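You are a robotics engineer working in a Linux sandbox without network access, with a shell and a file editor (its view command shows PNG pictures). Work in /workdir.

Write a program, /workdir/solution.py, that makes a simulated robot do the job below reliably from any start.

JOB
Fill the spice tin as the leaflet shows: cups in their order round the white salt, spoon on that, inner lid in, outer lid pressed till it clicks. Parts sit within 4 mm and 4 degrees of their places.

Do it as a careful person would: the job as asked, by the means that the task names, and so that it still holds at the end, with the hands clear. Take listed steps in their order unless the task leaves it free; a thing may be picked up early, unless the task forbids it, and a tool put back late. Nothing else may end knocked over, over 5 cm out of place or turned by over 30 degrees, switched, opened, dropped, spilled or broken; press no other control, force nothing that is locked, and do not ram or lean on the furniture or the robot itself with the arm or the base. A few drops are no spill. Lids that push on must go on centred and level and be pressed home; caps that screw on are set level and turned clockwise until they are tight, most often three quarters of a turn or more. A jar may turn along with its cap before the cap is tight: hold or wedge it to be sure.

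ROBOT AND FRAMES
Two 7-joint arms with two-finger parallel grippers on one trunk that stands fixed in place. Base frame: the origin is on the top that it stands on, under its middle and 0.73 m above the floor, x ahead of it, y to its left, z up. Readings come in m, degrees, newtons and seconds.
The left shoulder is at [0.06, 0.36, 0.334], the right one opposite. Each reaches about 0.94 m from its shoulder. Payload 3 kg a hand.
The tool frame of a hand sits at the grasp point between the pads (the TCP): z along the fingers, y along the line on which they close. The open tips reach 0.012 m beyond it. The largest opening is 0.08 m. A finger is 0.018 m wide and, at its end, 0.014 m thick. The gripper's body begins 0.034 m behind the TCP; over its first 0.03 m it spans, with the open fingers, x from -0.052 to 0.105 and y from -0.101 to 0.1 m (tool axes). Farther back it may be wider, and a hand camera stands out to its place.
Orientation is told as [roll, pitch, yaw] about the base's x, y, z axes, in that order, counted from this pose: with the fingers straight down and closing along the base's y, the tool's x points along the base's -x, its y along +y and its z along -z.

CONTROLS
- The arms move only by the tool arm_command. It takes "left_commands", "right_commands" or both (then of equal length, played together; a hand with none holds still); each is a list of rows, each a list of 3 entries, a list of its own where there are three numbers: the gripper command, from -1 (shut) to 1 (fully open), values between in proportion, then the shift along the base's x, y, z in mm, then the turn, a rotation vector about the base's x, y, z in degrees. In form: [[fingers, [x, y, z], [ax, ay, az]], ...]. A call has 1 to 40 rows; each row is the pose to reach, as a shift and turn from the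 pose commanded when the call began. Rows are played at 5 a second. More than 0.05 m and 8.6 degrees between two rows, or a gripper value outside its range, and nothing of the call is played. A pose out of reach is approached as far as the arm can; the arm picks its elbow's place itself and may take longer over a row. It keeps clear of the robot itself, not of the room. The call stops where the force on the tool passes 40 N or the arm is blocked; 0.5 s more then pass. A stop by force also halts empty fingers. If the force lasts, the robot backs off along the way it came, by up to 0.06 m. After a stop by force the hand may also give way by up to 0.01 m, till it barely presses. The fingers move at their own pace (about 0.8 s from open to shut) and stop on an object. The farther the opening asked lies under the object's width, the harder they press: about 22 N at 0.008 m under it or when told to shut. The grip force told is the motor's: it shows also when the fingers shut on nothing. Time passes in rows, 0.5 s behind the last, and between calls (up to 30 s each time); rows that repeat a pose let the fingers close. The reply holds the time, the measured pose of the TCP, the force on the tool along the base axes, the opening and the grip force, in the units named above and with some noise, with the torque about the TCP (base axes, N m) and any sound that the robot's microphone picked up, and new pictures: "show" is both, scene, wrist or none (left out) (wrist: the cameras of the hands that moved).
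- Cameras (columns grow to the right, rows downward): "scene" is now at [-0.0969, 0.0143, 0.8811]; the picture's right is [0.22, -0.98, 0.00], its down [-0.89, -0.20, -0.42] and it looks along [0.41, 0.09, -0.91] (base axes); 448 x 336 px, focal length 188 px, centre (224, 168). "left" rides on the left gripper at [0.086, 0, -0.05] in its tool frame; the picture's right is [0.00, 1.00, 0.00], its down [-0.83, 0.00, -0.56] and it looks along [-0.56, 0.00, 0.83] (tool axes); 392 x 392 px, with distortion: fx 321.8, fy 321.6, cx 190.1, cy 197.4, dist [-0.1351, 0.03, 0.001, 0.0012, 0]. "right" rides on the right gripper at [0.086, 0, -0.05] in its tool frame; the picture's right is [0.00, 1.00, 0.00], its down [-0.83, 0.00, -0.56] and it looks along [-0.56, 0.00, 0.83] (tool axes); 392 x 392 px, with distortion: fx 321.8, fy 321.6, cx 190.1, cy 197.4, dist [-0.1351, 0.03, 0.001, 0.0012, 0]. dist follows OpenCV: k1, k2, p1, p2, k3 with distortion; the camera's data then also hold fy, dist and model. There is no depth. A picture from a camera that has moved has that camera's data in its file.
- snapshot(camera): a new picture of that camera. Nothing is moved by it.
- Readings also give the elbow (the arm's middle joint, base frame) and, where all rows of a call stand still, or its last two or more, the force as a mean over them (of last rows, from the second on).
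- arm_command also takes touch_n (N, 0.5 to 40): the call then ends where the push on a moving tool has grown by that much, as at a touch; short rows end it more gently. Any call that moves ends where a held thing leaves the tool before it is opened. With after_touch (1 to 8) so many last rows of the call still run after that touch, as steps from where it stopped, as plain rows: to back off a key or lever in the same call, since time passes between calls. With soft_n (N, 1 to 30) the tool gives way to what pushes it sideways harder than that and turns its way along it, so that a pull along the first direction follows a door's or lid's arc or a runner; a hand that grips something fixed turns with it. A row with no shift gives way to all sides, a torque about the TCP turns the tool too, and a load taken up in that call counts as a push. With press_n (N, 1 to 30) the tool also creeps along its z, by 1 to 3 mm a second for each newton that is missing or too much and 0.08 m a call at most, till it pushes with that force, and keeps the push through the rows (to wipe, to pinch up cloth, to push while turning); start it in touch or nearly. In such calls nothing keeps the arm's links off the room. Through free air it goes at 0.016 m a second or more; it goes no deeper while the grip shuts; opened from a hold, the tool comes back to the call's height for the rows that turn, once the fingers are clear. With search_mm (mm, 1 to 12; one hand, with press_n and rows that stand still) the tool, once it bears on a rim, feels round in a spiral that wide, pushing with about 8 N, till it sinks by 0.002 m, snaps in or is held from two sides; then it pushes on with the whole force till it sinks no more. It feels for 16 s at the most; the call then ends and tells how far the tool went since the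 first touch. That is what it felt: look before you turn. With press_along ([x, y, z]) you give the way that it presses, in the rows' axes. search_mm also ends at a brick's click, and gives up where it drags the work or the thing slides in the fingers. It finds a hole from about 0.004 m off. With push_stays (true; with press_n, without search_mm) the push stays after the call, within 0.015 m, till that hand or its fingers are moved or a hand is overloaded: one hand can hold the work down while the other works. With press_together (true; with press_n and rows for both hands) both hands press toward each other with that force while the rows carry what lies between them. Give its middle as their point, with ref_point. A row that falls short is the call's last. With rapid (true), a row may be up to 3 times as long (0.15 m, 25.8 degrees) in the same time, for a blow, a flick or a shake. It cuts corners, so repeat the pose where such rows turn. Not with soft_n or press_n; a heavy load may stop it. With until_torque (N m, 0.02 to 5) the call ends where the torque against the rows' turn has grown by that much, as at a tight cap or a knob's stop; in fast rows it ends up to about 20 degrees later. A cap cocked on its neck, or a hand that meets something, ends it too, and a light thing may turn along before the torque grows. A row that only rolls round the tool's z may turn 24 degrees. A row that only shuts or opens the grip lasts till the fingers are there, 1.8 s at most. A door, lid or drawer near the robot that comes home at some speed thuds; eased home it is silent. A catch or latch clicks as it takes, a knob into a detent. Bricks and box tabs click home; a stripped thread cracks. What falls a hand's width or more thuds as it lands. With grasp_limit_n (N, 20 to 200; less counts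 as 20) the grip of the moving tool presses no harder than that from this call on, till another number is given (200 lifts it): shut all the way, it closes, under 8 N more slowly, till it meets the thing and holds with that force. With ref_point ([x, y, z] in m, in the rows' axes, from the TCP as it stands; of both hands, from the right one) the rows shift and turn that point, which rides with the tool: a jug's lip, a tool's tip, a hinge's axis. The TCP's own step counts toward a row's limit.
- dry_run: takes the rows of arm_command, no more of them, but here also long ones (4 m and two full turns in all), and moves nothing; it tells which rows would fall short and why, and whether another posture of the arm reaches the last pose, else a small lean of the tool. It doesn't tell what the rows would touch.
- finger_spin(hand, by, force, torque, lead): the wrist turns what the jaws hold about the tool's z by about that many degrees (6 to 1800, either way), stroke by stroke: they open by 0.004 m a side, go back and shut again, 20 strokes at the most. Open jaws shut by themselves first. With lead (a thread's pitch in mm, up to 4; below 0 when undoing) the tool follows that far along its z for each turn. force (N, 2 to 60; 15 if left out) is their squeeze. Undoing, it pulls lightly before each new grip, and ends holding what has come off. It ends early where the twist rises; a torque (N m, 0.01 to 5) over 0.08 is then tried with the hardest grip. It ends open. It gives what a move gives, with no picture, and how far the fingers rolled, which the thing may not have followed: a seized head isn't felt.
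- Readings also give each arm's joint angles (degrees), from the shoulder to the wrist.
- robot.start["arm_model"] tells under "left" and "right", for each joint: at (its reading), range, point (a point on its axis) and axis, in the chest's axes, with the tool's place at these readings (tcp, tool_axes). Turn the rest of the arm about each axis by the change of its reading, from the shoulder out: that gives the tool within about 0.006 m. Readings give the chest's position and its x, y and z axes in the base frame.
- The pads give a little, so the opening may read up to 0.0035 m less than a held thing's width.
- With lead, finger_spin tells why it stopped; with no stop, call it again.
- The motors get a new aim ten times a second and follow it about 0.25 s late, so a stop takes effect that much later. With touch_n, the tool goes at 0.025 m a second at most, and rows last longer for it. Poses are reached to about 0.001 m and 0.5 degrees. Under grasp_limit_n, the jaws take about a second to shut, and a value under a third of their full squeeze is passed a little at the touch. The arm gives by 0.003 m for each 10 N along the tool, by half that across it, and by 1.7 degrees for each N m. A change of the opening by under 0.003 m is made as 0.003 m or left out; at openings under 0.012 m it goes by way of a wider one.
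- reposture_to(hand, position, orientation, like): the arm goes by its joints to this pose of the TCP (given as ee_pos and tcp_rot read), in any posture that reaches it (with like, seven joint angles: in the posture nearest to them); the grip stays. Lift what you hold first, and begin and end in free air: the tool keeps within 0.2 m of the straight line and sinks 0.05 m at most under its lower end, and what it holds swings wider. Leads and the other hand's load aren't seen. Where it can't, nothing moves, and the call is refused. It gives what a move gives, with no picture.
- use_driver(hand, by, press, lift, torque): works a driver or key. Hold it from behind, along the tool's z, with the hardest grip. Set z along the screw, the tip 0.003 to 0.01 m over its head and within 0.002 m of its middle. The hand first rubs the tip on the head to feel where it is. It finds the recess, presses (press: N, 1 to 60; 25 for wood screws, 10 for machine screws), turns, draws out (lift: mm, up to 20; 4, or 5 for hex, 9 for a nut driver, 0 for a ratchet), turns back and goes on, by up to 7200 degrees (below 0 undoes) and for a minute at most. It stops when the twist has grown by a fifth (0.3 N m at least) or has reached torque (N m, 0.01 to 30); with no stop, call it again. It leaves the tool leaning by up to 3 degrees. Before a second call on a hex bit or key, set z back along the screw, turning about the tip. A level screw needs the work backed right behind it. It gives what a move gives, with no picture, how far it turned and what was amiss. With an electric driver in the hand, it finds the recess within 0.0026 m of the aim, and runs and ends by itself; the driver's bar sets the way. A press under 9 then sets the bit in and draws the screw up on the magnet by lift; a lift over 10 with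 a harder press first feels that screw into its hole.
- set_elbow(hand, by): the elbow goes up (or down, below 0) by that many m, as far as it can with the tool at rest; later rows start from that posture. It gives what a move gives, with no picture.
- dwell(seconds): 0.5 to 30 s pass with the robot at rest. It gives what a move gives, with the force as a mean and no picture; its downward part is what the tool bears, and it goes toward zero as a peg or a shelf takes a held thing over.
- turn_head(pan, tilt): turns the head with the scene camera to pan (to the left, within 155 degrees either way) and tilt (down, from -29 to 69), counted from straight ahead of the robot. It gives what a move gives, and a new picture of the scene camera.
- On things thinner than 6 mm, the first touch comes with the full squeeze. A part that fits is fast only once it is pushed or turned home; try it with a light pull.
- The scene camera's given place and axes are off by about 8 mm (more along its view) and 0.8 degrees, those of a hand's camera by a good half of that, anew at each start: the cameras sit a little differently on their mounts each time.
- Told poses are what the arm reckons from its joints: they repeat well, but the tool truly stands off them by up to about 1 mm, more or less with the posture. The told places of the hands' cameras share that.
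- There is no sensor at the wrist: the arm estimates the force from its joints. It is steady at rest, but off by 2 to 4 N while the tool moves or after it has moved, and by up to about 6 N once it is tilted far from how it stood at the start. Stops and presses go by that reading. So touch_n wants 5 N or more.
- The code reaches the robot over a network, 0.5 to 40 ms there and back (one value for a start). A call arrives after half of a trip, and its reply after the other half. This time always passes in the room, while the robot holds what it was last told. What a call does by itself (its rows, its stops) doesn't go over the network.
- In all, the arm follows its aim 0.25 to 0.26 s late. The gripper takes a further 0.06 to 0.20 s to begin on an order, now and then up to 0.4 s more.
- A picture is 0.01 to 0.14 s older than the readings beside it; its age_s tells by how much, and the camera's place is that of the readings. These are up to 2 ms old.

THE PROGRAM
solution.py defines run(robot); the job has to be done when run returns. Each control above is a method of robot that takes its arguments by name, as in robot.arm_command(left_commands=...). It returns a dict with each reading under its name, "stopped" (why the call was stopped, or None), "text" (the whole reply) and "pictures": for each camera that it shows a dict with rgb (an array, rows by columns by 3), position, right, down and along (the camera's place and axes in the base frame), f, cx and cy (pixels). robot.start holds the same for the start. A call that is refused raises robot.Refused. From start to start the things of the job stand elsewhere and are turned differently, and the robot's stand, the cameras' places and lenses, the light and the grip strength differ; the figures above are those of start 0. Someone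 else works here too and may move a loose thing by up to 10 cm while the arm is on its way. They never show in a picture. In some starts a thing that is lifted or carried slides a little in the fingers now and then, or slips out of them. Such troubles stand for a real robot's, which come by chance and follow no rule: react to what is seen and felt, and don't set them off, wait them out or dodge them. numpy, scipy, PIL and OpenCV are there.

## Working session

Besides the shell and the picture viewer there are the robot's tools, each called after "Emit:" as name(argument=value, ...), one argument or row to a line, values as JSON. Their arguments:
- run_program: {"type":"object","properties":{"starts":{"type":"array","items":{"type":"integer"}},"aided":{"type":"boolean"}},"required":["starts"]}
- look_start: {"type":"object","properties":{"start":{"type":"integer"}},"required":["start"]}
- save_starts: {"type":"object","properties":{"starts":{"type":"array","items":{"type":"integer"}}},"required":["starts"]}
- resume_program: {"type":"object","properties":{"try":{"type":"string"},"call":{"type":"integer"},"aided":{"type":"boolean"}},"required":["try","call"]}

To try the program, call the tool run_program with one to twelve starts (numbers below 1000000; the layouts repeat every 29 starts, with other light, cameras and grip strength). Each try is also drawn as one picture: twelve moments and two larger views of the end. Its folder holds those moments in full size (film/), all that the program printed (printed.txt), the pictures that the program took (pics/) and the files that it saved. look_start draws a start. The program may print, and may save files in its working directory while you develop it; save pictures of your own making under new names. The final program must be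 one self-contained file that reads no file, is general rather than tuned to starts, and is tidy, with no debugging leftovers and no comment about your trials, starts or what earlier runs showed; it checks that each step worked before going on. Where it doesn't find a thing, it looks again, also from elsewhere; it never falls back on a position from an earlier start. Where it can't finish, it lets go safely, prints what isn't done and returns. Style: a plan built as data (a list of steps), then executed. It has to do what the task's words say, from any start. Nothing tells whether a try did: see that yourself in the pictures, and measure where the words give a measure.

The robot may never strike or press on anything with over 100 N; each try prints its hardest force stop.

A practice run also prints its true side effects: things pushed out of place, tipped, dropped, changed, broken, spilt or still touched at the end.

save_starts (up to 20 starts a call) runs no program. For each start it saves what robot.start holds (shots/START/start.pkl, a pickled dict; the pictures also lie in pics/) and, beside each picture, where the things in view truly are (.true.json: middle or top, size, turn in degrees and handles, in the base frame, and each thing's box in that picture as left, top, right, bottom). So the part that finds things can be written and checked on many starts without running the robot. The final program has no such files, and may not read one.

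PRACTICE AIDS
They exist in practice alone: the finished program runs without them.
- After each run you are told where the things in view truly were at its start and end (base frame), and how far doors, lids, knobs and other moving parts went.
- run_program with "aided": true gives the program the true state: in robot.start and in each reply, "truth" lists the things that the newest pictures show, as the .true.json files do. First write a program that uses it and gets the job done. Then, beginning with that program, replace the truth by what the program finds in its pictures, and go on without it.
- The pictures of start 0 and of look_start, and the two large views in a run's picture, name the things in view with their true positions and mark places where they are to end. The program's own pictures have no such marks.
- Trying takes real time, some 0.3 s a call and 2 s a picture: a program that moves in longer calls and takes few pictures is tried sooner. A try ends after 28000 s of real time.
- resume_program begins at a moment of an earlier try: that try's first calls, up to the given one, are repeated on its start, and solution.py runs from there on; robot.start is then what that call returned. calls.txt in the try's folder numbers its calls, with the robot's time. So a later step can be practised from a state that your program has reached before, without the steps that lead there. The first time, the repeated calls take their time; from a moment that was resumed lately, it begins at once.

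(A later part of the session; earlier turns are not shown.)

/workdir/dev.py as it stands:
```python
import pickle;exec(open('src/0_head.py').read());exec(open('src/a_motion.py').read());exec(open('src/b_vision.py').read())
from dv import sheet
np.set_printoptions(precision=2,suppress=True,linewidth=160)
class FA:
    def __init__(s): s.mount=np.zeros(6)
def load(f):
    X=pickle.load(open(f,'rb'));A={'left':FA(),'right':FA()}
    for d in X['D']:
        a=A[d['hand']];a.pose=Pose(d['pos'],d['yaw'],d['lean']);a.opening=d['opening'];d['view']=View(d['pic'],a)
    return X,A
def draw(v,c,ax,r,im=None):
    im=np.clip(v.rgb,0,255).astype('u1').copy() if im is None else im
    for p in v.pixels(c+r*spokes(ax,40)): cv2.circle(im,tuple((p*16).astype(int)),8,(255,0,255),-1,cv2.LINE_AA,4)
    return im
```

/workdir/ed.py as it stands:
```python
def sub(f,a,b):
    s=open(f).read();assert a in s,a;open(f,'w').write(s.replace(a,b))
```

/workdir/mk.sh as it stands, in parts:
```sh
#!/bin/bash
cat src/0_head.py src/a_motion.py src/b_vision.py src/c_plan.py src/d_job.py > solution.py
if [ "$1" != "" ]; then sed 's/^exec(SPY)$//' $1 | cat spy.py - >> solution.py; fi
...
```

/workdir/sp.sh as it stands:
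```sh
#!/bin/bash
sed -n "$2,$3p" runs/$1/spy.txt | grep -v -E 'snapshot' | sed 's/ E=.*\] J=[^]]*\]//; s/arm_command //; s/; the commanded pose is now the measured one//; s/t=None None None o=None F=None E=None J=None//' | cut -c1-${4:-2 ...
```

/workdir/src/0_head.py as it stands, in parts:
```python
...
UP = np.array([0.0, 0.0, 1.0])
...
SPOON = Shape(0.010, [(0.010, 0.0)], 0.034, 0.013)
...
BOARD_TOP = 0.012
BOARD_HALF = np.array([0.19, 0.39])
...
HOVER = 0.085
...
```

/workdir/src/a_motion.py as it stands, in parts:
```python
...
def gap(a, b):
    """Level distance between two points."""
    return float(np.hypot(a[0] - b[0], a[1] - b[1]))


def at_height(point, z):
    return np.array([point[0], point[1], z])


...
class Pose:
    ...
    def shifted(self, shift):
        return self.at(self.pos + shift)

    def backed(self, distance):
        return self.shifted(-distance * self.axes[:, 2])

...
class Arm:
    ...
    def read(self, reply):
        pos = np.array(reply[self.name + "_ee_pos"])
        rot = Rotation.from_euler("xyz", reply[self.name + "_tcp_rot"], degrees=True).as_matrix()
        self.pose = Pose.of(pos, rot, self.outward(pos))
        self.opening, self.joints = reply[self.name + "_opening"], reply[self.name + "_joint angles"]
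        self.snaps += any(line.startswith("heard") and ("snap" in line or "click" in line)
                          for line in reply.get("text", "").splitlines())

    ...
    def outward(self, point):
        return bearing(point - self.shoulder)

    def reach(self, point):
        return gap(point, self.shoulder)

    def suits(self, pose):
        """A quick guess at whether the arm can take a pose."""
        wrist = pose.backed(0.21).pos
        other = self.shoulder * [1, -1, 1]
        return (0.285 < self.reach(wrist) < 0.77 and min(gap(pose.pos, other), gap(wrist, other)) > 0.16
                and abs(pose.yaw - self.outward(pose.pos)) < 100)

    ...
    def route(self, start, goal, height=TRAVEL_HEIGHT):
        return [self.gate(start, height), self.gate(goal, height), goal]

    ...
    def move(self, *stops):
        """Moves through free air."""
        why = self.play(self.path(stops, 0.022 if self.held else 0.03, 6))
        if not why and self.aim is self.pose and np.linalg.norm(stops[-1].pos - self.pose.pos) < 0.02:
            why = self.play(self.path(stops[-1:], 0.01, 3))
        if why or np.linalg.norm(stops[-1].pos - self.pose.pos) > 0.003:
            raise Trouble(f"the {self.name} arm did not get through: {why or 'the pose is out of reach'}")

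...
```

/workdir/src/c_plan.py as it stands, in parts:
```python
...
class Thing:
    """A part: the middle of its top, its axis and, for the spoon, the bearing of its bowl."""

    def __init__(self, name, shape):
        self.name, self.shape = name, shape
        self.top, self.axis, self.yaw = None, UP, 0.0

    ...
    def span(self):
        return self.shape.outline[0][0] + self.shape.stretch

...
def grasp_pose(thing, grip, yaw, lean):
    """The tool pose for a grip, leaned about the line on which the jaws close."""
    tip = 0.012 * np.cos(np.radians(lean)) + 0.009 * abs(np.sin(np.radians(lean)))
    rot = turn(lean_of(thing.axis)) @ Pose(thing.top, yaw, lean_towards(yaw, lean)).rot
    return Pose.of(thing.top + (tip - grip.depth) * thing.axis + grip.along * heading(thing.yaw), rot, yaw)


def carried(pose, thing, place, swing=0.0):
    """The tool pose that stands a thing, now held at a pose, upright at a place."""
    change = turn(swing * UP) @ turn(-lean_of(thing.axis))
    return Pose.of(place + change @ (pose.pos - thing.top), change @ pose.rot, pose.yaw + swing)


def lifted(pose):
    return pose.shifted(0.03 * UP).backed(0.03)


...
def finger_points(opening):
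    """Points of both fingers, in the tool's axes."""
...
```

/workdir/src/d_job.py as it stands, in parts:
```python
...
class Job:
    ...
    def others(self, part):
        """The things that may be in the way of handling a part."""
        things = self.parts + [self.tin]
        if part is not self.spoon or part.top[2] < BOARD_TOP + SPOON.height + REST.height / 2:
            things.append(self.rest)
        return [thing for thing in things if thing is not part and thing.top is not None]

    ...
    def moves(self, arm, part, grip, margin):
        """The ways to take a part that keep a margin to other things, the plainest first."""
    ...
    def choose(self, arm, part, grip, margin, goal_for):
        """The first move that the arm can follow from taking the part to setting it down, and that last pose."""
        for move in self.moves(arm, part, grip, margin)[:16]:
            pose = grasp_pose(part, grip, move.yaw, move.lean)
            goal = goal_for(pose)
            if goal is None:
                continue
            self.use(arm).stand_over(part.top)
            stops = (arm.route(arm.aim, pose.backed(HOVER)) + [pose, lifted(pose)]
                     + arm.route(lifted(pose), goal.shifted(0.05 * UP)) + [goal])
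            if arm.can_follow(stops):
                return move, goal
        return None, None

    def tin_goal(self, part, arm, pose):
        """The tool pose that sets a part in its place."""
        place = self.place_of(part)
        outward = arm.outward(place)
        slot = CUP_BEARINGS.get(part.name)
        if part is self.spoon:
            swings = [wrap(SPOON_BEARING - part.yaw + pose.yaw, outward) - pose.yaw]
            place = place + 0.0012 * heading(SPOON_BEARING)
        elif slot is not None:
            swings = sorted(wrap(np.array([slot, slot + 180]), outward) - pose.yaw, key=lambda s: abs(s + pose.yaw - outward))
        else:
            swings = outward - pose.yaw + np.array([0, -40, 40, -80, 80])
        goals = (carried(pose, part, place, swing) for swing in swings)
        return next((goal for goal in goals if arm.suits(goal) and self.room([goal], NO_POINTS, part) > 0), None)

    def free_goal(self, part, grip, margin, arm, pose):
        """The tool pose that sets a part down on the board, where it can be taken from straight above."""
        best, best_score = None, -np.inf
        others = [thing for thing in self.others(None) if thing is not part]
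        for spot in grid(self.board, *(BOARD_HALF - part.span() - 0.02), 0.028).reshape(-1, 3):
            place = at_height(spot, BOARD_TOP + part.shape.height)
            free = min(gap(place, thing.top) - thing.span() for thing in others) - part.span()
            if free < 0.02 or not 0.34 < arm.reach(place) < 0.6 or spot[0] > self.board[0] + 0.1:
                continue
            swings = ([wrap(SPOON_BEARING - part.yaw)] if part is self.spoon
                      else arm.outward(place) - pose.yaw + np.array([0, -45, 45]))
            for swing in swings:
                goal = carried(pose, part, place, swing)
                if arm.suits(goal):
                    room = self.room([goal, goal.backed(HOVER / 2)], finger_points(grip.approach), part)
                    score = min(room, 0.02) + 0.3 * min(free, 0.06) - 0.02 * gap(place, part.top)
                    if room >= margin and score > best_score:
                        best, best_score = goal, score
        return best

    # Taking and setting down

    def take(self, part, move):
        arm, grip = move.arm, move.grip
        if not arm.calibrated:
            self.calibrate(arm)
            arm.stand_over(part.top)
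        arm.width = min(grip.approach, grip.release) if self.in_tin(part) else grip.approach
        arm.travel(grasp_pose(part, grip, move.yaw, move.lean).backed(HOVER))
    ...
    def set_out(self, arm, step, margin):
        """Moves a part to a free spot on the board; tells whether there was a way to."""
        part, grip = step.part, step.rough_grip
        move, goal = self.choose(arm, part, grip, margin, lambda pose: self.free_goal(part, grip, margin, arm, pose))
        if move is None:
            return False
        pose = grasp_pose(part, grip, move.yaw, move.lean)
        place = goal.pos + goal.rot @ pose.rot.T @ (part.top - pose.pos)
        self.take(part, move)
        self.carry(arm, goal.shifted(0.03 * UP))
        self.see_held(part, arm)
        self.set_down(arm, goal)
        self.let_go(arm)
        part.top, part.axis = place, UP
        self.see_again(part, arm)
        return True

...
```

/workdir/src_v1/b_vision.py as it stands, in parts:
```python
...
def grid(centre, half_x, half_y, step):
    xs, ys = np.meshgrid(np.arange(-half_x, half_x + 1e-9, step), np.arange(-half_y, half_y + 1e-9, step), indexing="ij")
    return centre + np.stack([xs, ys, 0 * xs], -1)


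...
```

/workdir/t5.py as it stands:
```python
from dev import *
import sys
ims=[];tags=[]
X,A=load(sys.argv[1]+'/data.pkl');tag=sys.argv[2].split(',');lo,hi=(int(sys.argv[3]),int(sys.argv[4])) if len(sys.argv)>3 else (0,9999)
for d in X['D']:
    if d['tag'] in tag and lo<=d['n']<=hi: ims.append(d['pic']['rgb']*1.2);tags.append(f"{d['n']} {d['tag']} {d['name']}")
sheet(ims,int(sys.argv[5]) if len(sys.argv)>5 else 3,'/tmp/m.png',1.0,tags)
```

```bash
cd /workdir && n=$(wc -l < runs/026_start44/spy.txt); ./sp.sh 026_start44 $((n-22)) $n 260; n=$(wc -l < runs/026_start46/spy.txt); ./sp.sh 026_start46 $((n-12)) $n 260; tail -5 runs/026_start46/spy.txt | cut -c1-700; grep -n "out of reach\|blocked" runs/026_start41/spy.txt | head -3 | cut -c1-700;  ./sp.sh 026_start41 306 320 260
```

```text
74 left {} t=98.7 [0.3405, -0.0114, 0.1362] [-0.2, -0.1, -53.3] o=0.0194 F=[-0.3, 0.1, 0.6] 
75 left {'touch_n': 6} t=107.0 [0.3402, -0.0113, 0.0603] [0.1, -0.4, -53.2] o=0.0194 F=[-1.4, -0.8, 1.4] 
76 left {'touch_n': 6} t=108.9 [0.3399, -0.0111, 0.0547] [0.1, -0.4, -53.2] o=0.0194 F=[-0.9, 0.4, 2.9] stopped in row 7 (left hand): the force on the tool changed by as much as was asked; the commanded pose now lies on the row's line, as far along as the tool
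77 left {} t=110.2 [0.3398, -0.0111, 0.0546] [0.1, -0.3, -53.2] o=0.013 F=[-1.0, 0.8, 2.8] 
78 left {} t=111.5 [0.3398, -0.0099, 0.1402] [0.1, -0.4, -53.3] o=0.013 F=[-2.2, -0.9, -0.3] 
80 left {} t=114.5 [0.1363, 0.0392, 0.2001] [-0.1, 0.0, -76.6] o=0.013 F=[-0.5, -1.0, -0.2] 
81 dry_run left {}  every row is in reach
82 left {} t=118.8 [0.1328, 0.0397, 0.1282] [0.7, -1.8, -1.4] o=0.0716 F=[-0.5, -0.7, 1.6] 
84 left {'touch_n': 6} t=121.3 [0.135, 0.0402, 0.0837] [0.6, -1.9, -1.4] o=0.0716 F=[-1.4, -0.3, 0.3] 
86 left {'touch_n': 6} t=126.1 [0.1367, 0.0408, 0.0441] [0.6, -1.8, -1.4] o=0.0716 F=[-1.4, 0.1, 0.9] 
87 left {} t=127.6 [0.1367, 0.0409, 0.044] [0.6, -1.8, -1.4] o=0.0533 F=[-1.5, 0.2, 1.1] 
89 left {} t=128.9 [0.1351, 0.0403, 0.1039] [0.6, -1.9, -1.4] o=0.0533 F=[-1.4, -0.2, 0.4] 
90 left {} t=134.6 [0.204, -0.1291, 0.0787] [-0.1, 22.1, -118.4] o=0.0533 F=[0.0, 0.3, -0.4] 
92 left {'touch_n': 6} t=137.7 [0.2049, -0.1289, 0.054] [-0.1, 22.1, -118.4] o=0.0533 F=[0.6, -0.3, 0.6] 
93 left {'touch_n': 6} t=140.3 [0.2047, -0.1299, 0.0485] [-0.2, 22.2, -118.4] o=0.0533 F=[-0.4, 0.4, 0.3] stopped in row 10 (left hand): the force on the tool changed by as much as was asked; the commanded pose now lies on the row's line, as far along as the t
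94 left {} t=141.8 [0.2045, -0.1288, 0.0486] [-0.2, 22.2, -118.9] o=0.0684 F=[-0.2, 0.3, -0.6] 
95 left {} t=142.7 [0.2009, -0.1361, 0.0802] [-0.2, 22.1, -118.9] o=0.0684 F=[0.3, -0.8, -1.6] left hand out of reach, approached as far as the arm can: row 2 (row 2: the arm would meet the other arm; short by 0.003 m and 0.0 degrees)
96 left {} t=143.4 [0.2007, -0.1362, 0.08] [-0.2, 22.2, -118.9] o=0.0684 F=[0.3, -0.7, -1.4] left hand out of reach, approached as far as the arm can: row 1 (row 1: the arm would meet the other arm; short by 0.028 m and 0.0 degrees)
105 left {'touch_n': 6} t=154.0 [0.2463, 0.2825, 0.0487] [-0.3, 30.9, -22.8] o=0.0722 F=[0.9, 1.8, -0.4] 
106 left {} t=155.5 [0.2463, 0.2825, 0.0487] [-0.2, 30.9, -22.7] o=0.0533 F=[0.7, 1.6, -0.2] 
108 left {} t=156.6 [0.2608, 0.2771, 0.1048] [-0.3, 30.9, -22.7] o=0.0533 F=[0.4, 1.7, -2.4] 
109 left {} t=162.3 [0.1959, -0.0466, 0.0784] [0.0, 31.0, -116.4] o=0.0533 F=[-1.1, 1.9, 0.0] 
111 left {'touch_n': 6} t=165.4 [0.1967, -0.0462, 0.0536] [-0.1, 31.0, -116.3] o=0.0533 F=[-1.1, 0.3, -0.6] 
112 left {'touch_n': 6} t=167.8 [0.1969, -0.0467, 0.0487] [-0.1, 30.9, -116.4] o=0.0533 F=[-0.7, 0.6, 0.8] stopped in row 9 (left hand): the force on the tool changed by as much as was asked; the commanded pose now lies on the row's line, as far along as the t
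113 left {} t=169.1 [0.1968, -0.0467, 0.0486] [-0.1, 30.9, -116.4] o=0.0684 F=[-0.9, 0.5, 0.2] 
114 left {} t=170.4 [0.1829, -0.0739, 0.113] [-0.2, 30.9, -116.4] o=0.0684 F=[-0.7, 1.9, -0.7] left hand out of reach, approached as far as the arm can: row 4 (row 4: the arm would meet the other arm; short by 0.012 m and 0.0 degrees)
115 left {} t=171.1 [0.1828, -0.0742, 0.1134] [-0.1, 30.9, -116.4] o=0.0684 F=[-0.7, 1.8, -0.6] left hand out of reach, approached as far as the arm can: row 1 (row 1: the arm would meet the other arm; short by 0.005 m and 0.0 degrees)
116 left {} t=171.8 [0.1828, -0.0741, 0.1133] [-0.1, 30.9, -116.4] o=0.0684 F=[-0.8, 1.7, -0.5] left hand out of reach, approached as far as the arm can: row 1 (row 1: the arm would meet the other arm; short by 0.028 m and 0.0 degrees)
112 arm_command left {'touch_n': 6} t=167.8 [0.1969, -0.0467, 0.0487] [-0.1, 30.9, -116.4] o=0.0533 F=[-0.7, 0.6, 0.8] E=[0.1641, 0.173, 0.581] J=[51.7, 27.3, 24.9, 130.6, -36.9, 56.7, -10.3] stopped in row 9 (left hand): the force on the tool changed by as much as was asked; the commanded pose now lies on the row's line, as far along as the tool got
113 arm_command left {} t=169.1 [0.1968, -0.0467, 0.0486] [-0.1, 30.9, -116.4] o=0.0684 F=[-0.9, 0.5, 0.2] E=[0.1641, 0.173, 0.581] J=[51.7, 27.3, 24.9, 130.6, -36.9, 56.7, -10.2] 
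114 arm_command left {} t=170.4 [0.1829, -0.0739, 0.113] [-0.2, 30.9, -116.4] o=0.0684 F=[-0.7, 1.9, -0.7] E=[0.141, 0.1929, 0.6018] J=[51.7, 21.2, 28.9, 127.2, -30.2, 64.8, -14.5] left hand out of reach, approached as far as the arm can: row 4 (row 4: the arm would meet the other arm; short by 0.012 m and 0.0 degrees)
115 arm_command left {} t=171.1 [0.1828, -0.0742, 0.1134] [-0.1, 30.9, -116.4] o=0.0684 F=[-0.7, 1.8, -0.6] E=[0.141, 0.193, 0.6031] J=[51.7, 21.2, 28.9, 127.2, -30.2, 64.8, -14.5] left hand out of reach, approached as far as the arm can: row 1 (row 1: the arm would meet the other arm; short by 0.005 m and 0.0 degrees)
116 arm_command left {} t=171.8 [0.1828, -0.0741, 0.1133] [-0.1, 30.9, -116.4] o=0.0684 F=[-0.8, 1.7, -0.5] E=[0.141, 0.193, 0.6031] J=[51.7, 21.2, 28.9, 127.2, -30.2, 64.8, -14.5] left hand out of reach, approached as far as the arm can: row 1 (row 1: the arm would meet the other arm; short by 0.028 m and 0.0 degrees)
310:310 arm_command left {} t=476.7 [0.2256, -0.2125, 0.1992] [0.0, 4.1, -73.9] o=0.0799 F=[1.9, -0.9, 0.6] E=[0.1251, 0.19, 0.6051] J=[64.7, 19.4, 9.8, 112.5, -4.1, 52.5, 2.7] left hand out of reach, approached as far as the arm can: row 10 (row 10: the arm would meet the other arm; short by 0.02 m and 4.0 degrees)
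311:311 arm_command left {} t=477.4 [0.226, -0.2124, 0.199] [0.0, 4.1, -73.8] o=0.0799 F=[1.8, -0.9, 0.5] E=[0.1251, 0.19, 0.6051] J=[64.6, 19.4, 9.8, 112.5, -4.0, 52.6, 2.7] left hand out of reach, approached as far as the arm can: row 1 (row 1: the arm would meet the other arm; short by 0.009 m and 2.0 degrees)
330:330 arm_command left {} t=496.5 [0.2293, -0.213, 0.2226] [0.3, -0.1, -80.6] o=0.0799 F=[0.4, 0.6, 0.3] E=[0.113, 0.205, 0.6171] J=[68.0, 15.5, 5.8, 115.2, -2.4, 49.3, -5.4] left hand out of reach, approached as far as the arm can: row 5 (row 5: the arm would meet the other arm; short by 0.006 m and 1.0 degrees)
307 dry_run left {}  every row is in reach
308 left {} t=474.1 [0.3581, -0.1489, 0.1922] [-0.1, 34.2, -59.9] o=0.0799 F=[1.9, 0.8, 1.2] 
310 left {} t=476.7 [0.2256, -0.2125, 0.1992] [0.0, 4.1, -73.9] o=0.0799 F=[1.9, -0.9, 0.6] left hand out of reach, approached as far as the arm can: row 10 (row 10: the arm would meet the other arm; short by 0.02 m and 4.0 degrees)
311 left {} t=477.4 [0.226, -0.2124, 0.199] [0.0, 4.1, -73.8] o=0.0799 F=[1.8, -0.9, 0.5] left hand out of reach, approached as far as the arm can: row 1 (row 1: the arm would meet the other arm; short by 0.009 m and 2.0 degrees)
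312 dry_run left {}  every row is in reach
313 left {} t=482.2 [0.4003, 0.2821, 0.2897] [-0.2, 40.0, -0.2] o=0.0799 F=[2.5, -0.2, 0.2] 
315 dry_run left {}  every row is in reach
316 left {} t=484.2 [0.4002, 0.1515, 0.2898] [-0.1, 40.0, -0.3] o=0.0799 F=[3.9, -0.6, 0.5] 
318 dry_run left {}  every row is in reach
319 left {} t=486.1 [0.3997, 0.0214, 0.2902] [-0.2, 40.0, -0.3] o=0.0799 F=[2.6, 0.6, 1.6] 
```

```bash
cd /workdir && cat > /tmp/p.py <<'E'
from ed import sub
sub('src/a_motion.py','''        other = self.shoulder * [1, -1, 1]
        return (0.285 < self.reach(wrist) < 0.77 and min(gap(pose.pos, other), gap(wrist, other)) > 0.16
''','''        other = self.shoulder * [1, -1, 1]
        return (0.285 < self.reach(wrist) < 0.77 and min(gap(pose.pos, other), gap(wrist, other)) > 0.25
''')
E
PYTHONPATH=. python3 /tmp/p.py; cat dv.py; python3 t5.py runs/026_start41 survey 0 40 3
```

```text
import pickle,numpy as np,sys
from PIL import Image,ImageDraw
def sheet(ims,cols,out='/tmp/m.png',scale=1.0,tags=None):
    ims=[Image.fromarray(np.clip(i,0,255).astype('u1')).convert('RGB') for i in ims]
    ims=[i.resize((int(i.width*scale),int(i.height*scale)),Image.BICUBIC) for i in ims]
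    w=max(i.width for i in ims);h=max(i.height for i in ims)
    M=Image.new('RGB',(w*cols,h*((len(ims)+cols-1)//cols)))
    for k,i in enumerate(ims):
        if tags: ImageDraw.Draw(i).text((2,2),str(tags[k]),fill=(255,255,0))
        M.paste(i,(k%cols*w,k//cols*h))
    M.save(out)
```

View /tmp/m.png

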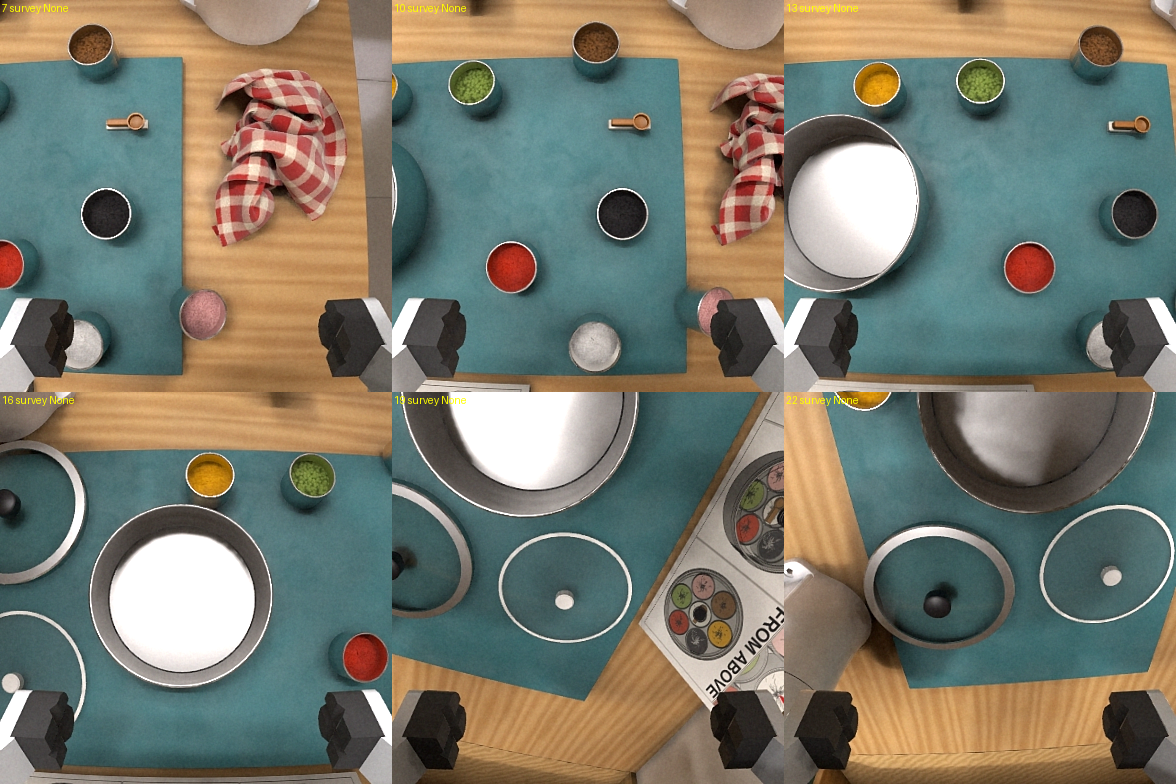

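```bash
cd /workdir && cat > /tmp/p.py <<'E'
from ed import sub
f='src/d_job.py'
s=open(f).read()
a=s.index('    def free_goal');b=s.index('    # Taking and setting down')
s=s[:a]+'''    def free_goal(self, step, margin, arm, pose):
        """The tool pose that sets a part down on the board, at a spot from which it can go into the tin."""
        part, found = step.part, []
        others = [thing for thing in self.others(None) if thing is not part]
        for spot in grid(self.board, *(BOARD_HALF - part.span() - 0.02), 0.028).reshape(-1, 3):
            place = at_height(spot, BOARD_TOP + part.shape.height)
            free = min(gap(place, thing.top) - thing.span() for thing in others) - part.span()
            if free < 0.02 or not 0.34 < arm.reach(place) < 0.6 or spot[0] > self.board[0] + 0.1:
                continue
            for swing in arm.outward(place) - pose.yaw + np.array([0, -45, 45]):
                goal = carried(pose, part, place, swing)
                if arm.suits(goal) and arm.suits(goal.backed(HOVER)):
                    room = self.room([goal, goal.backed(HOVER / 2)], finger_points(step.rough_grip.approach), part)
                    if room >= margin:
                        score = min(room, 0.02) + 0.3 * min(free, 0.06) - 0.02 * gap(place, part.top)
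                        found.append((score, goal, Thing(part.name, part.shape, place, UP, part.yaw + swing)))
        for _, goal, moved in sorted(found, key=lambda entry: -entry[0])[:60]:
            if any(self.tin_goal(moved, hand, grasp_pose(moved, step.grip, move.yaw, move.lean))
                   for hand in self.arms for move in self.moves(hand, moved, step.grip, 0.004)):
                return goal
        return None

'''+s[b:]
open(f,'w').write(s)
sub(f,'self.free_goal(part, grip, margin, arm, pose)','self.free_goal(step, margin, arm, pose)')
sub(f,'if part is not self.spoon or part.top[2]','if part is None or part.shape is not SPOON or part.top[2]')
sub(f,'if thing is not part and thing.top is not None]','if thing.top is not None and not (part and thing.name == part.name)]')
sub(f,'''        if part is self.spoon:
            swings''','''        if part.shape is SPOON:
            swings''')
sub(f,'+ arm.route(lifted(pose), goal.shifted(0.05 * UP)) + [goal])','+ arm.route(lifted(pose), goal.shifted(0.05 * UP)) + [goal, goal.backed(HOVER)])')
sub('src/c_plan.py','''    def __init__(self, name, shape):
        self.name, self.shape = name, shape
        self.top, self.axis, self.yaw = None, UP, 0.0''','''    def __init__(self, name, shape, top=None, axis=UP, yaw=0.0):
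        self.name, self.shape = name, shape
        self.top, self.axis, self.yaw = top, axis, yaw''')
E
PYTHONPATH=. python3 /tmp/p.py; ./mk.sh aided.py; python3 - <<'E'
import pickle
X=pickle.load(open('runs/026_start41/data.pkl','rb'))
print(X['start'].keys());
for k,t in X['D'][5]['truth'].items(): print({a:b for a,b in t.items() if a!='box'})
E
```

```text
dict_keys(['position', 'right', 'down', 'along', 'f', 'cx', 'cy', 'age_s', 'rgb'])
{'name': 'spice tin', 'centre': [0.341, -0.118, 0.047], 'size': [0.175, 0.175, 0.07], 'yaw': -90.0, 'tilt': 0, 'foot_top_z': [0.012, 0.082]}
{'name': 'salt cup', 'centre': [0.488, 0.164, 0.031], 'size': [0.054, 0.054, 0.038], 'yaw': 15.0, 'tilt': 0, 'foot_top_z': [0.012, 0.05]}
{'name': 'turmeric cup', 'centre': [0.208, -0.088, 0.031], 'size': [0.054, 0.054, 0.038], 'yaw': 11.0, 'tilt': 0, 'foot_top_z': [0.012, 0.05]}
{'name': 'nigella cup', 'centre': [0.351, 0.193, 0.031], 'size': [0.054, 0.054, 0.038], 'yaw': -70.0, 'tilt': 0, 'foot_top_z': [0.012, 0.05]}
{'name': 'chilli cup', 'centre': [0.406, 0.078, 0.031], 'size': [0.054, 0.054, 0.038], 'yaw': 43.0, 'tilt': 0, 'foot_top_z': [0.012, 0.05]}
{'name': 'fennel cup', 'centre': [0.205, 0.027, 0.031], 'size': [0.054, 0.054, 0.038], 'yaw': -121.0, 'tilt': 0, 'foot_top_z': [0.012, 0.05]}
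{'name': 'rock salt cup', 'centre': [0.456, 0.289, 0.026], 'size': [0.054, 0.054, 0.038], 'yaw': 4.0, 'tilt': 20, 'foot_top_z': [-0.001, 0.054]}
{'name': 'cumin cup', 'centre': [0.158, 0.166, 0.031], 'size': [0.054, 0.054, 0.038], 'yaw': -10.0, 'tilt': 0, 'foot_top_z': [0.012, 0.05]}
{'name': 'inner lid', 'centre': [0.439, -0.31, 0.023], 'size': [0.164, 0.164, 0.021], 'yaw': -90.0, 'tilt': 0, 'foot_top_z': [0.012, 0.033]}
{'name': 'glass-topped lid', 'centre': [0.235, -0.323, 0.031], 'size': [0.183, 0.183, 0.037], 'yaw': -174.0, 'tilt': 0, 'foot_top_z': [0.012, 0.049]}
{'name': 'spice tin leaflet', 'centre': [0.646, -0.12, 0.133], 'size': [0.42, 0.193, 0.265], 'yaw': -90.0, 'tilt': 0, 'foot_top_z': [0.0, 0.265]}
{'name': 'teal styling board', 'centre': [0.346, -0.118, 0.006], 'size': [0.78, 0.38, 0.012], 'yaw': -90.0, 'tilt': 0, 'foot_top_z': [0.0, 0.012]}
{'name': 'red towel', 'centre': [0.271, 0.378, 0.025], 'corners': [[0.184, 0.338, 0.013], [0.388, 0.319, 0.001], [0.35, 0.439, 0.005], [0.187, 0.435, 0.005]], 'top_z': 0.076, 'own_corners': [[0.364, 0.306, 0.001], [0.257, 0.398, 0.001], [0.221, 0.312, 0.001], [0.351, 0.423, 0.001]], 'lies_open': 0.21}
{'name': 'spice spoon', 'centre': [0.245, 0.206, 0.025], 'size': [0.044, 0.02, 0.01], 'yaw': -90.0, 'tilt': 0, 'foot_top_z': [0.02, 0.03]}
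{'name': 'spoon rest', 'centre': [0.245, 0.206, 0.016], 'size': [0.05, 0.012, 0.008], 'yaw': -90.0, 'tilt': 0, 'foot_top_z': [0.012, 0.02]}
```

Emit:
run_program(
  starts=[40,41,44,46,1,16,18,19],
  aided=true,
)

```text
start 40: the program ran to its end; ended at 524 s after 331 calls; force stops 0; side effects: none; picture: runs/027_start40/film.png
truly, at the start (base frame, m): spice tin middle [0.344, 0.105, 0.047], turned -90.0 degrees; salt cup middle [0.338, 0.432, 0.031], turned 168.0 degrees; turmeric cup middle [0.51, 0.425, 0.031], turned 15.0 degrees; nigella cup middle [0.426, 0.348, 0.031], turned 54.0 degrees; chilli cup middle [0.49, 0.159, 0.031], turned -150.0 degrees; fennel cup middle [0.182, 0.07, 0.031], turned -170.0 degrees; rock salt cup middle [0.182, 0.252, 0.031], turned -163.0 degrees; inner lid middle [0.437, -0.088, 0.023], turned -90.0 degrees; glass-topped lid middle [0.208, -0.134, 0.031], turned 39.0 degrees; red towel middle [0.271, 0.578, 0.025], its own corners [[0.364, 0.506, 0.001], [0.257, 0.598, 0.001], [0.221, 0.512, 0.001], [0.352, 0.622, 0.001]], 21% lying open
truly, at the end (base frame, m): spice tin middle [0.344, 0.105, 0.047], turned -90.0 degrees; salt cup middle [0.344, 0.105, 0.035], turned 111.0 degrees; turmeric cup middle [0.4, 0.105, 0.035], turned 2.0 degrees; nigella cup middle [0.372, 0.056, 0.035], turned -3.0 degrees; chilli cup middle [0.315, 0.056, 0.035], turned 100.0 degrees; fennel cup middle [0.287, 0.105, 0.035], turned -146.0 degrees; rock salt cup middle [0.315, 0.154, 0.035], turned -168.0 degrees; cumin cup middle [0.372, 0.154, 0.035], turned 178.0 degrees; spice spoon middle [0.344, 0.106, 0.041], turned -90.0 degrees; inner lid middle [0.344, 0.104, 0.065], turned -82.0 degrees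; glass-topped lid middle [0.344, 0.105, 0.091], turned 70.0 degrees; red towel middle [0.272, 0.578, 0.024], its own corners [[0.364, 0.506, 0.001], [0.257, 0.598, 0.001], [0.221, 0.512, 0.001], [0.353, 0.625, 0.001]], 21% lying open
Trouble: turmeric moved
Not done: []

start 41: the program ran to its end; ended at 512 s after 325 calls; force stops 0; side effects: none; picture: runs/027_start41/film.png
truly, at the start (base frame, m): spice tin middle [0.341, -0.118, 0.047], turned -90.0 degrees; salt cup middle [0.488, 0.164, 0.031], turned 15.0 degrees; turmeric cup middle [0.208, -0.088, 0.031], turned 11.0 degrees; nigella cup middle [0.351, 0.193, 0.031], turned -70.0 degrees; chilli cup middle [0.406, 0.078, 0.031], turned 43.0 degrees; fennel cup middle [0.205, 0.027, 0.031], turned -121.0 degrees; rock salt cup middle [0.456, 0.289, 0.026], turned 4.0 degrees; cumin cup middle [0.158, 0.166, 0.031], turned -10.0 degrees; inner lid middle [0.439, -0.31, 0.023], turned -90.0 degrees; glass-topped lid middle [0.235, -0.323, 0.031], turned -174.0 degrees; spice tin leaflet middle [0.646, -0.12, 0.133], turned -90.0 degrees; teal styling board middle [0.346, -0.118, 0.006], turned -90.0 degrees; red towel middle [0.271, 0.378, 0.025], its own corners [[0.364, 0.306, 0.001], [0.257, 0.398, 0.001], [0.221, 0.312, 0.001], [0.351, 0.423, 0.001]], 21% lying open
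truly, at the end (base frame, m): spice tin middle [0.339, -0.12, 0.047], turned -90.0 degrees; salt cup middle [0.338, -0.12, 0.035], turned -22.0 degrees; turmeric cup middle [0.395, -0.119, 0.035], turned 38.0 degrees; nigella cup middle [0.367, -0.168, 0.035], turned -100.0 degrees; chilli cup middle [0.31, -0.168, 0.035], turned -23.0 degrees; fennel cup middle [0.282, -0.12, 0.035], turned -55.0 degrees; rock salt cup middle [0.311, -0.069, 0.035], turned 29.0 degrees; cumin cup middle [0.368, -0.07, 0.035], turned -67.0 degrees; spice spoon middle [0.337, -0.117, 0.041], turned -92.0 degrees; inner lid middle [0.339, -0.119, 0.065], turned -89.0 degrees; glass-topped lid middle [0.339, -0.12, 0.091], turned -128.0 degrees; red towel middle [0.271, 0.378, 0.025], its own corners [[0.364, 0.306, 0.001], [0.257, 0.398, 0.001], [0.221, 0.312, 0.001], [0.351, 0.423, 0.001]], 21% lying open
Not done: ['rock salt', 'cumin', 'spoon', 'inner lid']

start 44: the program crashed; ended at 378 s after 256 calls; force stops 0; side effects: none; picture: runs/027_start44/film.png
truly, at the start (base frame, m): spice tin middle [0.34, -0.011, 0.047], turned -89.0 degrees; salt cup middle [0.163, 0.281, 0.031], turned -75.0 degrees; turmeric cup middle [0.143, 0.041, 0.028], turned 11.0 degrees; nigella cup middle [0.337, 0.256, 0.031], turned 162.0 degrees; chilli cup middle [0.332, 0.146, 0.031], turned -159.0 degrees; fennel cup middle [0.162, 0.136, 0.031], turned -148.0 degrees; rock salt cup middle [0.479, 0.229, 0.031], turned 20.0 degrees; cumin cup middle [0.444, 0.396, 0.026], turned -90.0 degrees; spice spoon middle [0.241, 0.313, 0.025], turned -89.0 degrees; inner lid middle [0.439, -0.202, 0.023], turned -89.0 degrees; glass-topped lid middle [0.263, -0.297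, 0.031], turned -89.0 degrees; spice tin leaflet middle [0.646, -0.02, 0.133], turned -90.0 degrees; red towel middle [0.271, 0.478, 0.025], its own corners [[0.364, 0.406, 0.001], [0.257, 0.498, 0.001], [0.221, 0.412, 0.001], [0.352, 0.522, 0.001]], 21% lying open
truly, at the end (base frame, m): spice tin middle [0.34, -0.011, 0.047], turned -89.0 degrees; salt cup middle [0.341, -0.011, 0.035], turned -43.0 degrees; turmeric cup middle [0.396, -0.012, 0.035], turned 100.0 degrees; nigella cup middle [0.368, -0.06, 0.035], turned 123.0 degrees; chilli cup middle [0.312, -0.06, 0.035], turned 134.0 degrees; fennel cup middle [0.284, -0.011, 0.035], turned -97.0 degrees; rock salt cup middle [0.312, 0.037, 0.035], turned -22.0 degrees; cumin cup middle [0.428, 0.32, 0.031], turned 137.0 degrees; spice spoon middle [0.241, 0.313, 0.025], turned -89.0 degrees; inner lid middle [0.439, -0.202, 0.023], turned -89.0 degrees; glass-topped lid middle [0.263, -0.297, 0.031], turned -89.0 degrees; red towel middle [0.271, 0.478, 0.025], its own corners [[0.364, 0.406, 0.001], [0.257, 0.498, 0.001], [0.221, 0.412, 0.001], [0.352, 0.522, 0.001]], 21% lying open; teal styling board middle [0.345, -0.011, 0.006], turned -89.0 degrees; spice tin leaflet middle [0.646, -0.02, 0.133], turned -90.0 degrees
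Trouble: the left arm did not get through: the pose is out of reach
Trouble: the left arm did not get through: the pose is out of reach
Trouble: the left arm did not get through: the pose is out of reach
Trouble: the left arm did not get through: the pose is out of reach
Traceback (most recent call last):
  File "solution.py", line 890, in run
    try: run0(Spy(robot))
         ~~~~^^^^^^^^^^^^
  File "solution.py", line 808, in run
    job.park(arm)
    ~~~~~~~~^^^^^
  File "solution.py", line 537, in park
    arm.travel(park)
    ~~~~~~~~~~^^^^^^
  File "solution.py", line 215, in travel
    self.move(*self.route(self.aim, goal))
    ~~~~~~~~~^^^^^^^^^^^^^^^^^^^^^^^^^^^^^
  File "solution.py", line 212, in move
    raise Trouble(f"the {self.name} arm did not get through: {why or 'the pose is out of reach'}")
<run_path>.Trouble: the left arm did not get through: the pose is out of reach

start 46: the program ran to its end; ended at 605 s after 377 calls; force stops 0; side effects: none; picture: runs/027_start46/film.png
truly, at the start (base frame, m): spice tin middle [0.337, 0.047, 0.047], turned -91.0 degrees; salt cup middle [0.143, 0.238, 0.027], turned -54.0 degrees; turmeric cup middle [0.265, 0.206, 0.031], turned -89.0 degrees; nigella cup middle [0.187, 0.338, 0.031], turned 5.0 degrees; chilli cup middle [0.368, 0.184, 0.031], turned 122.0 degrees; fennel cup middle [0.246, 0.283, 0.031], turned -91.0 degrees; rock salt cup middle [0.385, 0.287, 0.031], turned -125.0 degrees; cumin cup middle [0.18, 0.156, 0.031], turned 97.0 degrees; inner lid middle [0.431, -0.147, 0.023], turned -91.0 degrees; glass-topped lid middle [0.252, -0.237, 0.031], turned -91.0 degrees; red towel middle [0.271, 0.528, 0.025], its own corners [[0.364, 0.456, 0.001], [0.257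, 0.548, 0.001], [0.221, 0.462, 0.001], [0.352, 0.572, 0.001]], 21% lying open; spice tin leaflet middle [0.646, 0.03, 0.133], turned -90.0 degrees
truly, at the end (base frame, m): spice tin middle [0.337, 0.047, 0.047], turned -91.0 degrees; salt cup middle [0.338, 0.046, 0.035], turned -20.0 degrees; turmeric cup middle [0.393, 0.048, 0.035], turned -172.0 degrees; nigella cup middle [0.365, -0.002, 0.035], turned 15.0 degrees; chilli cup middle [0.308, -0.001, 0.035], turned 77.0 degrees; fennel cup middle [0.281, 0.048, 0.035], turned -23.0 degrees; rock salt cup middle [0.308, 0.096, 0.035], turned -173.0 degrees; cumin cup middle [0.365, 0.097, 0.035], turned 36.0 degrees; spice spoon middle [0.337, 0.049, 0.041], turned -91.0 degrees; inner lid middle [0.337, 0.046, 0.065], turned -86.0 degrees; glass-topped lid middle [0.337, 0.047, 0.091], turned -68.0 degrees; red towel middle [0.271, 0.528, 0.025], its own corners [[0.364, 0.456, 0.001], [0.257, 0.548, 0.001], [0.221, 0.462, 0.001], [0.352, 0.572, 0.001]], 21% lying open
Not done: []

start 1: the program ran to its end; ended at 562 s after 367 calls; force stops 0; side effects: none; picture: runs/027_start1/film.png
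truly, at the start (base frame, m): spice tin middle [0.346, -0.12, 0.047], turned -90.0 degrees; salt cup middle [0.176, 0.04, 0.031], turned -25.0 degrees; turmeric cup middle [0.146, -0.057, 0.027], turned -114.0 degrees; nigella cup middle [0.513, 0.203, 0.031], turned 75.0 degrees; chilli cup middle [0.332, 0.021, 0.031], turned 78.0 degrees; fennel cup middle [0.251, 0.115, 0.031], turned -90.0 degrees; rock salt cup middle [0.351, 0.129, 0.031], turned 165.0 degrees; cumin cup middle [0.166, 0.166, 0.031], turned -37.0 degrees; spice spoon middle [0.251, 0.205, 0.025], turned -90.0 degrees; inner lid middle [0.443, -0.312, 0.023], turned -90.0 degrees; glass-topped lid middle [0.266, -0.405, 0.031], turned -90.0 degrees; spice tin leaflet middle [0.648, -0.122, 0.133], turned -90.0 degrees; teal styling board middle [0.351, -0.12, 0.006], turned -90.0 degrees
truly, at the end (base frame, m): spice tin middle [0.346, -0.12, 0.047], turned -90.0 degrees; salt cup middle [0.346, -0.121, 0.035], turned -16.0 degrees; turmeric cup middle [0.404, -0.121, 0.035], turned -112.0 degrees; nigella cup middle [0.374, -0.169, 0.035], turned 34.0 degrees; chilli cup middle [0.318, -0.169, 0.035], turned 24.0 degrees; fennel cup middle [0.29, -0.119, 0.035], turned -38.0 degrees; rock salt cup middle [0.318, -0.071, 0.035], turned 143.0 degrees; cumin cup middle [0.374, -0.07, 0.035], turned -96.0 degrees; spice spoon middle [0.346, -0.119, 0.041], turned -90.0 degrees; inner lid middle [0.346, -0.12, 0.065], turned -57.0 degrees; glass-topped lid middle [0.346, -0.12, 0.091], turned -38.0 degrees; red towel middle [0.271, 0.378, 0.025], its own corners [[0.364, 0.306, 0.001], [0.257, 0.398, 0.001], [0.221, 0.312, 0.001], [0.352, 0.422, 0.001]], 21% lying open
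Trouble: the spoon does not sit in its place
Not done: []

start 16: the program ran to its end; ended at 595 s after 377 calls; force stops 0; side effects: none; picture: runs/027_start16/film.png
truly, at the start (base frame, m): spice tin middle [0.333, -0.14, 0.047], turned -91.0 degrees; salt cup middle [0.221, 0.107, 0.031], turned -105.0 degrees; turmeric cup middle [0.139, -0.025, 0.028], turned 49.0 degrees; nigella cup middle [0.353, 0.208, 0.031], turned -104.0 degrees; chilli cup middle [0.448, 0.05, 0.031], turned 175.0 degrees; fennel cup middle [0.161, -0.156, 0.031], turned 29.0 degrees; rock salt cup middle [0.475, 0.266, 0.026], turned 155.0 degrees; cumin cup middle [0.494, 0.151, 0.031], turned 126.0 degrees; spice spoon middle [0.243, 0.187, 0.025], turned -91.0 degrees; inner lid middle [0.426, -0.333, 0.023], turned -91.0 degrees; glass-topped lid middle [0.217, -0.515, 0.029], turned 84.0 degrees; spice tin leaflet middle [0.646, -0.12, 0.133], turned -90.0 degrees; teal styling board middle [0.338, -0.14, 0.006], turned -91.0 degrees
truly, at the end (base frame, m): spice tin middle [0.333, -0.14, 0.047], turned -91.0 degrees; salt cup middle [0.333, -0.141, 0.035], turned -108.0 degrees; turmeric cup middle [0.39, -0.14, 0.035], turned 50.0 degrees; nigella cup middle [0.362, -0.189, 0.035], turned -136.0 degrees; chilli cup middle [0.304, -0.188, 0.035], turned 94.0 degrees; fennel cup middle [0.277, -0.14, 0.035], turned 116.0 degrees; rock salt cup middle [0.305, -0.091, 0.035], turned -179.0 degrees; cumin cup middle [0.362, -0.091, 0.035], turned 32.0 degrees; spice spoon middle [0.333, -0.138, 0.041], turned -90.0 degrees; inner lid middle [0.333, -0.14, 0.065], turned -57.0 degrees; glass-topped lid middle [0.333, -0.14, 0.091], turned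 121.0 degrees; red towel middle [0.271, 0.378, 0.025], its own corners [[0.364, 0.306, 0.001], [0.257, 0.398, 0.001], [0.221, 0.312, 0.001], [0.352, 0.422, 0.001]], 21% lying open
Not done: []

start 18: the program ran to its end; ended at 619 s after 406 calls; force stops 0; side effects: none; picture: runs/027_start18/film.png
truly, at the start (base frame, m): spice tin middle [0.335, 0.064, 0.047], turned -91.0 degrees; salt cup middle [0.425, 0.425, 0.031], turned -92.0 degrees; turmeric cup middle [0.16, 0.056, 0.031], turned 145.0 degrees; nigella cup middle [0.328, 0.409, 0.031], turned 76.0 degrees; chilli cup middle [0.468, 0.109, 0.031], turned 0.0 degrees; fennel cup middle [0.52, 0.366, 0.031], turned 130.0 degrees; rock salt cup middle [0.256, 0.26, 0.031], turned -119.0 degrees; cumin cup middle [0.176, 0.299, 0.031], turned -73.0 degrees; inner lid middle [0.428, -0.131, 0.023], turned -91.0 degrees; glass-topped lid middle [0.217, -0.201, 0.031], turned -167.0 degrees; red towel middle [0.271, 0.578, 0.025], its own corners [[0.364, 0.506, 0.001], [0.257, 0.598, 0.001], [0.221, 0.512, 0.001], [0.352, 0.622, 0.001]], 21% lying open; spice tin leaflet middle [0.646, 0.08, 0.133], turned -90.0 degrees
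truly, at the end (base frame, m): spice tin middle [0.335, 0.064, 0.047], turned -91.0 degrees; salt cup middle [0.335, 0.062, 0.035], turned -150.0 degrees; turmeric cup middle [0.391, 0.065, 0.035], turned 171.0 degrees; nigella cup middle [0.364, 0.016, 0.035], turned 5.0 degrees; chilli cup middle [0.307, 0.016, 0.035], turned -117.0 degrees; fennel cup middle [0.278, 0.064, 0.035], turned 130.0 degrees; rock salt cup middle [0.307, 0.113, 0.035], turned -152.0 degrees; cumin cup middle [0.364, 0.113, 0.035], turned -104.0 degrees; spice spoon middle [0.334, 0.065, 0.041], turned -90.0 degrees; inner lid middle [0.335, 0.065, 0.065], turned -85.0 degrees; glass-topped lid middle [0.335, 0.064, 0.091], turned -156.0 degrees; red towel middle [0.271, 0.578, 0.025], its own corners [[0.364, 0.506, 0.001], [0.257, 0.598, 0.001], [0.221, 0.512, 0.001], [0.352, 0.622, 0.001]], 21% lying open
Trouble: the spoon does not sit in its place
Trouble: the hand met something on its way to the spoon
Not done: ['salt']

start 19: the program ran to its end; ended at 536 s after 342 calls; force stops 0; side effects: none; picture: runs/027_start19/film.png
truly, at the start (base frame, m): spice tin middle [0.44, -0.009, 0.047], turned 91.0 degrees; salt cup middle [0.427, 0.316, 0.031], turned -91.0 degrees; turmeric cup middle [0.183, 0.11, 0.031], turned 69.0 degrees; nigella cup middle [0.323, 0.323, 0.031], turned 159.0 degrees; chilli cup middle [0.411, 0.146, 0.031], turned -164.0 degrees; fennel cup middle [0.192, 0.23, 0.031], turned -161.0 degrees; rock salt cup middle [0.214, -0.016, 0.031], turned 161.0 degrees; cumin cup middle [0.503, 0.338, 0.031], turned -95.0 degrees; inner lid middle [0.434, -0.196, 0.023], turned -91.0 degrees; glass-topped lid middle [0.256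, -0.287, 0.031], turned -91.0 degrees; spice tin leaflet middle [0.646, -0.02, 0.133], turned -90.0 degrees; teal styling board middle [0.344, -0.003, 0.006], turned -91.0 degrees
truly, at the end (base frame, m): spice tin middle [0.44, -0.009, 0.047], turned 91.0 degrees; salt cup middle [0.439, -0.01, 0.035], turned -130.0 degrees; turmeric cup middle [0.497, -0.009, 0.035], turned 132.0 degrees; nigella cup middle [0.469, -0.058, 0.035], turned 107.0 degrees; chilli cup middle [0.413, -0.058, 0.035], turned 123.0 degrees; fennel cup middle [0.383, -0.009, 0.035], turned -71.0 degrees; rock salt cup middle [0.412, 0.04, 0.035], turned 169.0 degrees; cumin cup middle [0.469, 0.04, 0.035], turned 148.0 degrees; spice spoon middle [0.439, -0.008, 0.041], turned -90.0 degrees; inner lid middle [0.441, -0.009, 0.065], turned -79.0 degrees; glass-topped lid middle [0.44, -0.009, 0.091], turned -68.0 degrees; red towel middle [0.271, 0.478, 0.025], its own corners [[0.364, 0.406, 0.001], [0.257, 0.498, 0.001], [0.221, 0.412, 0.001], [0.352, 0.522, 0.001]], 21% lying open; spoon rest middle [0.247, 0.323, 0.016], turned -91.0 degrees
Not done: []
```

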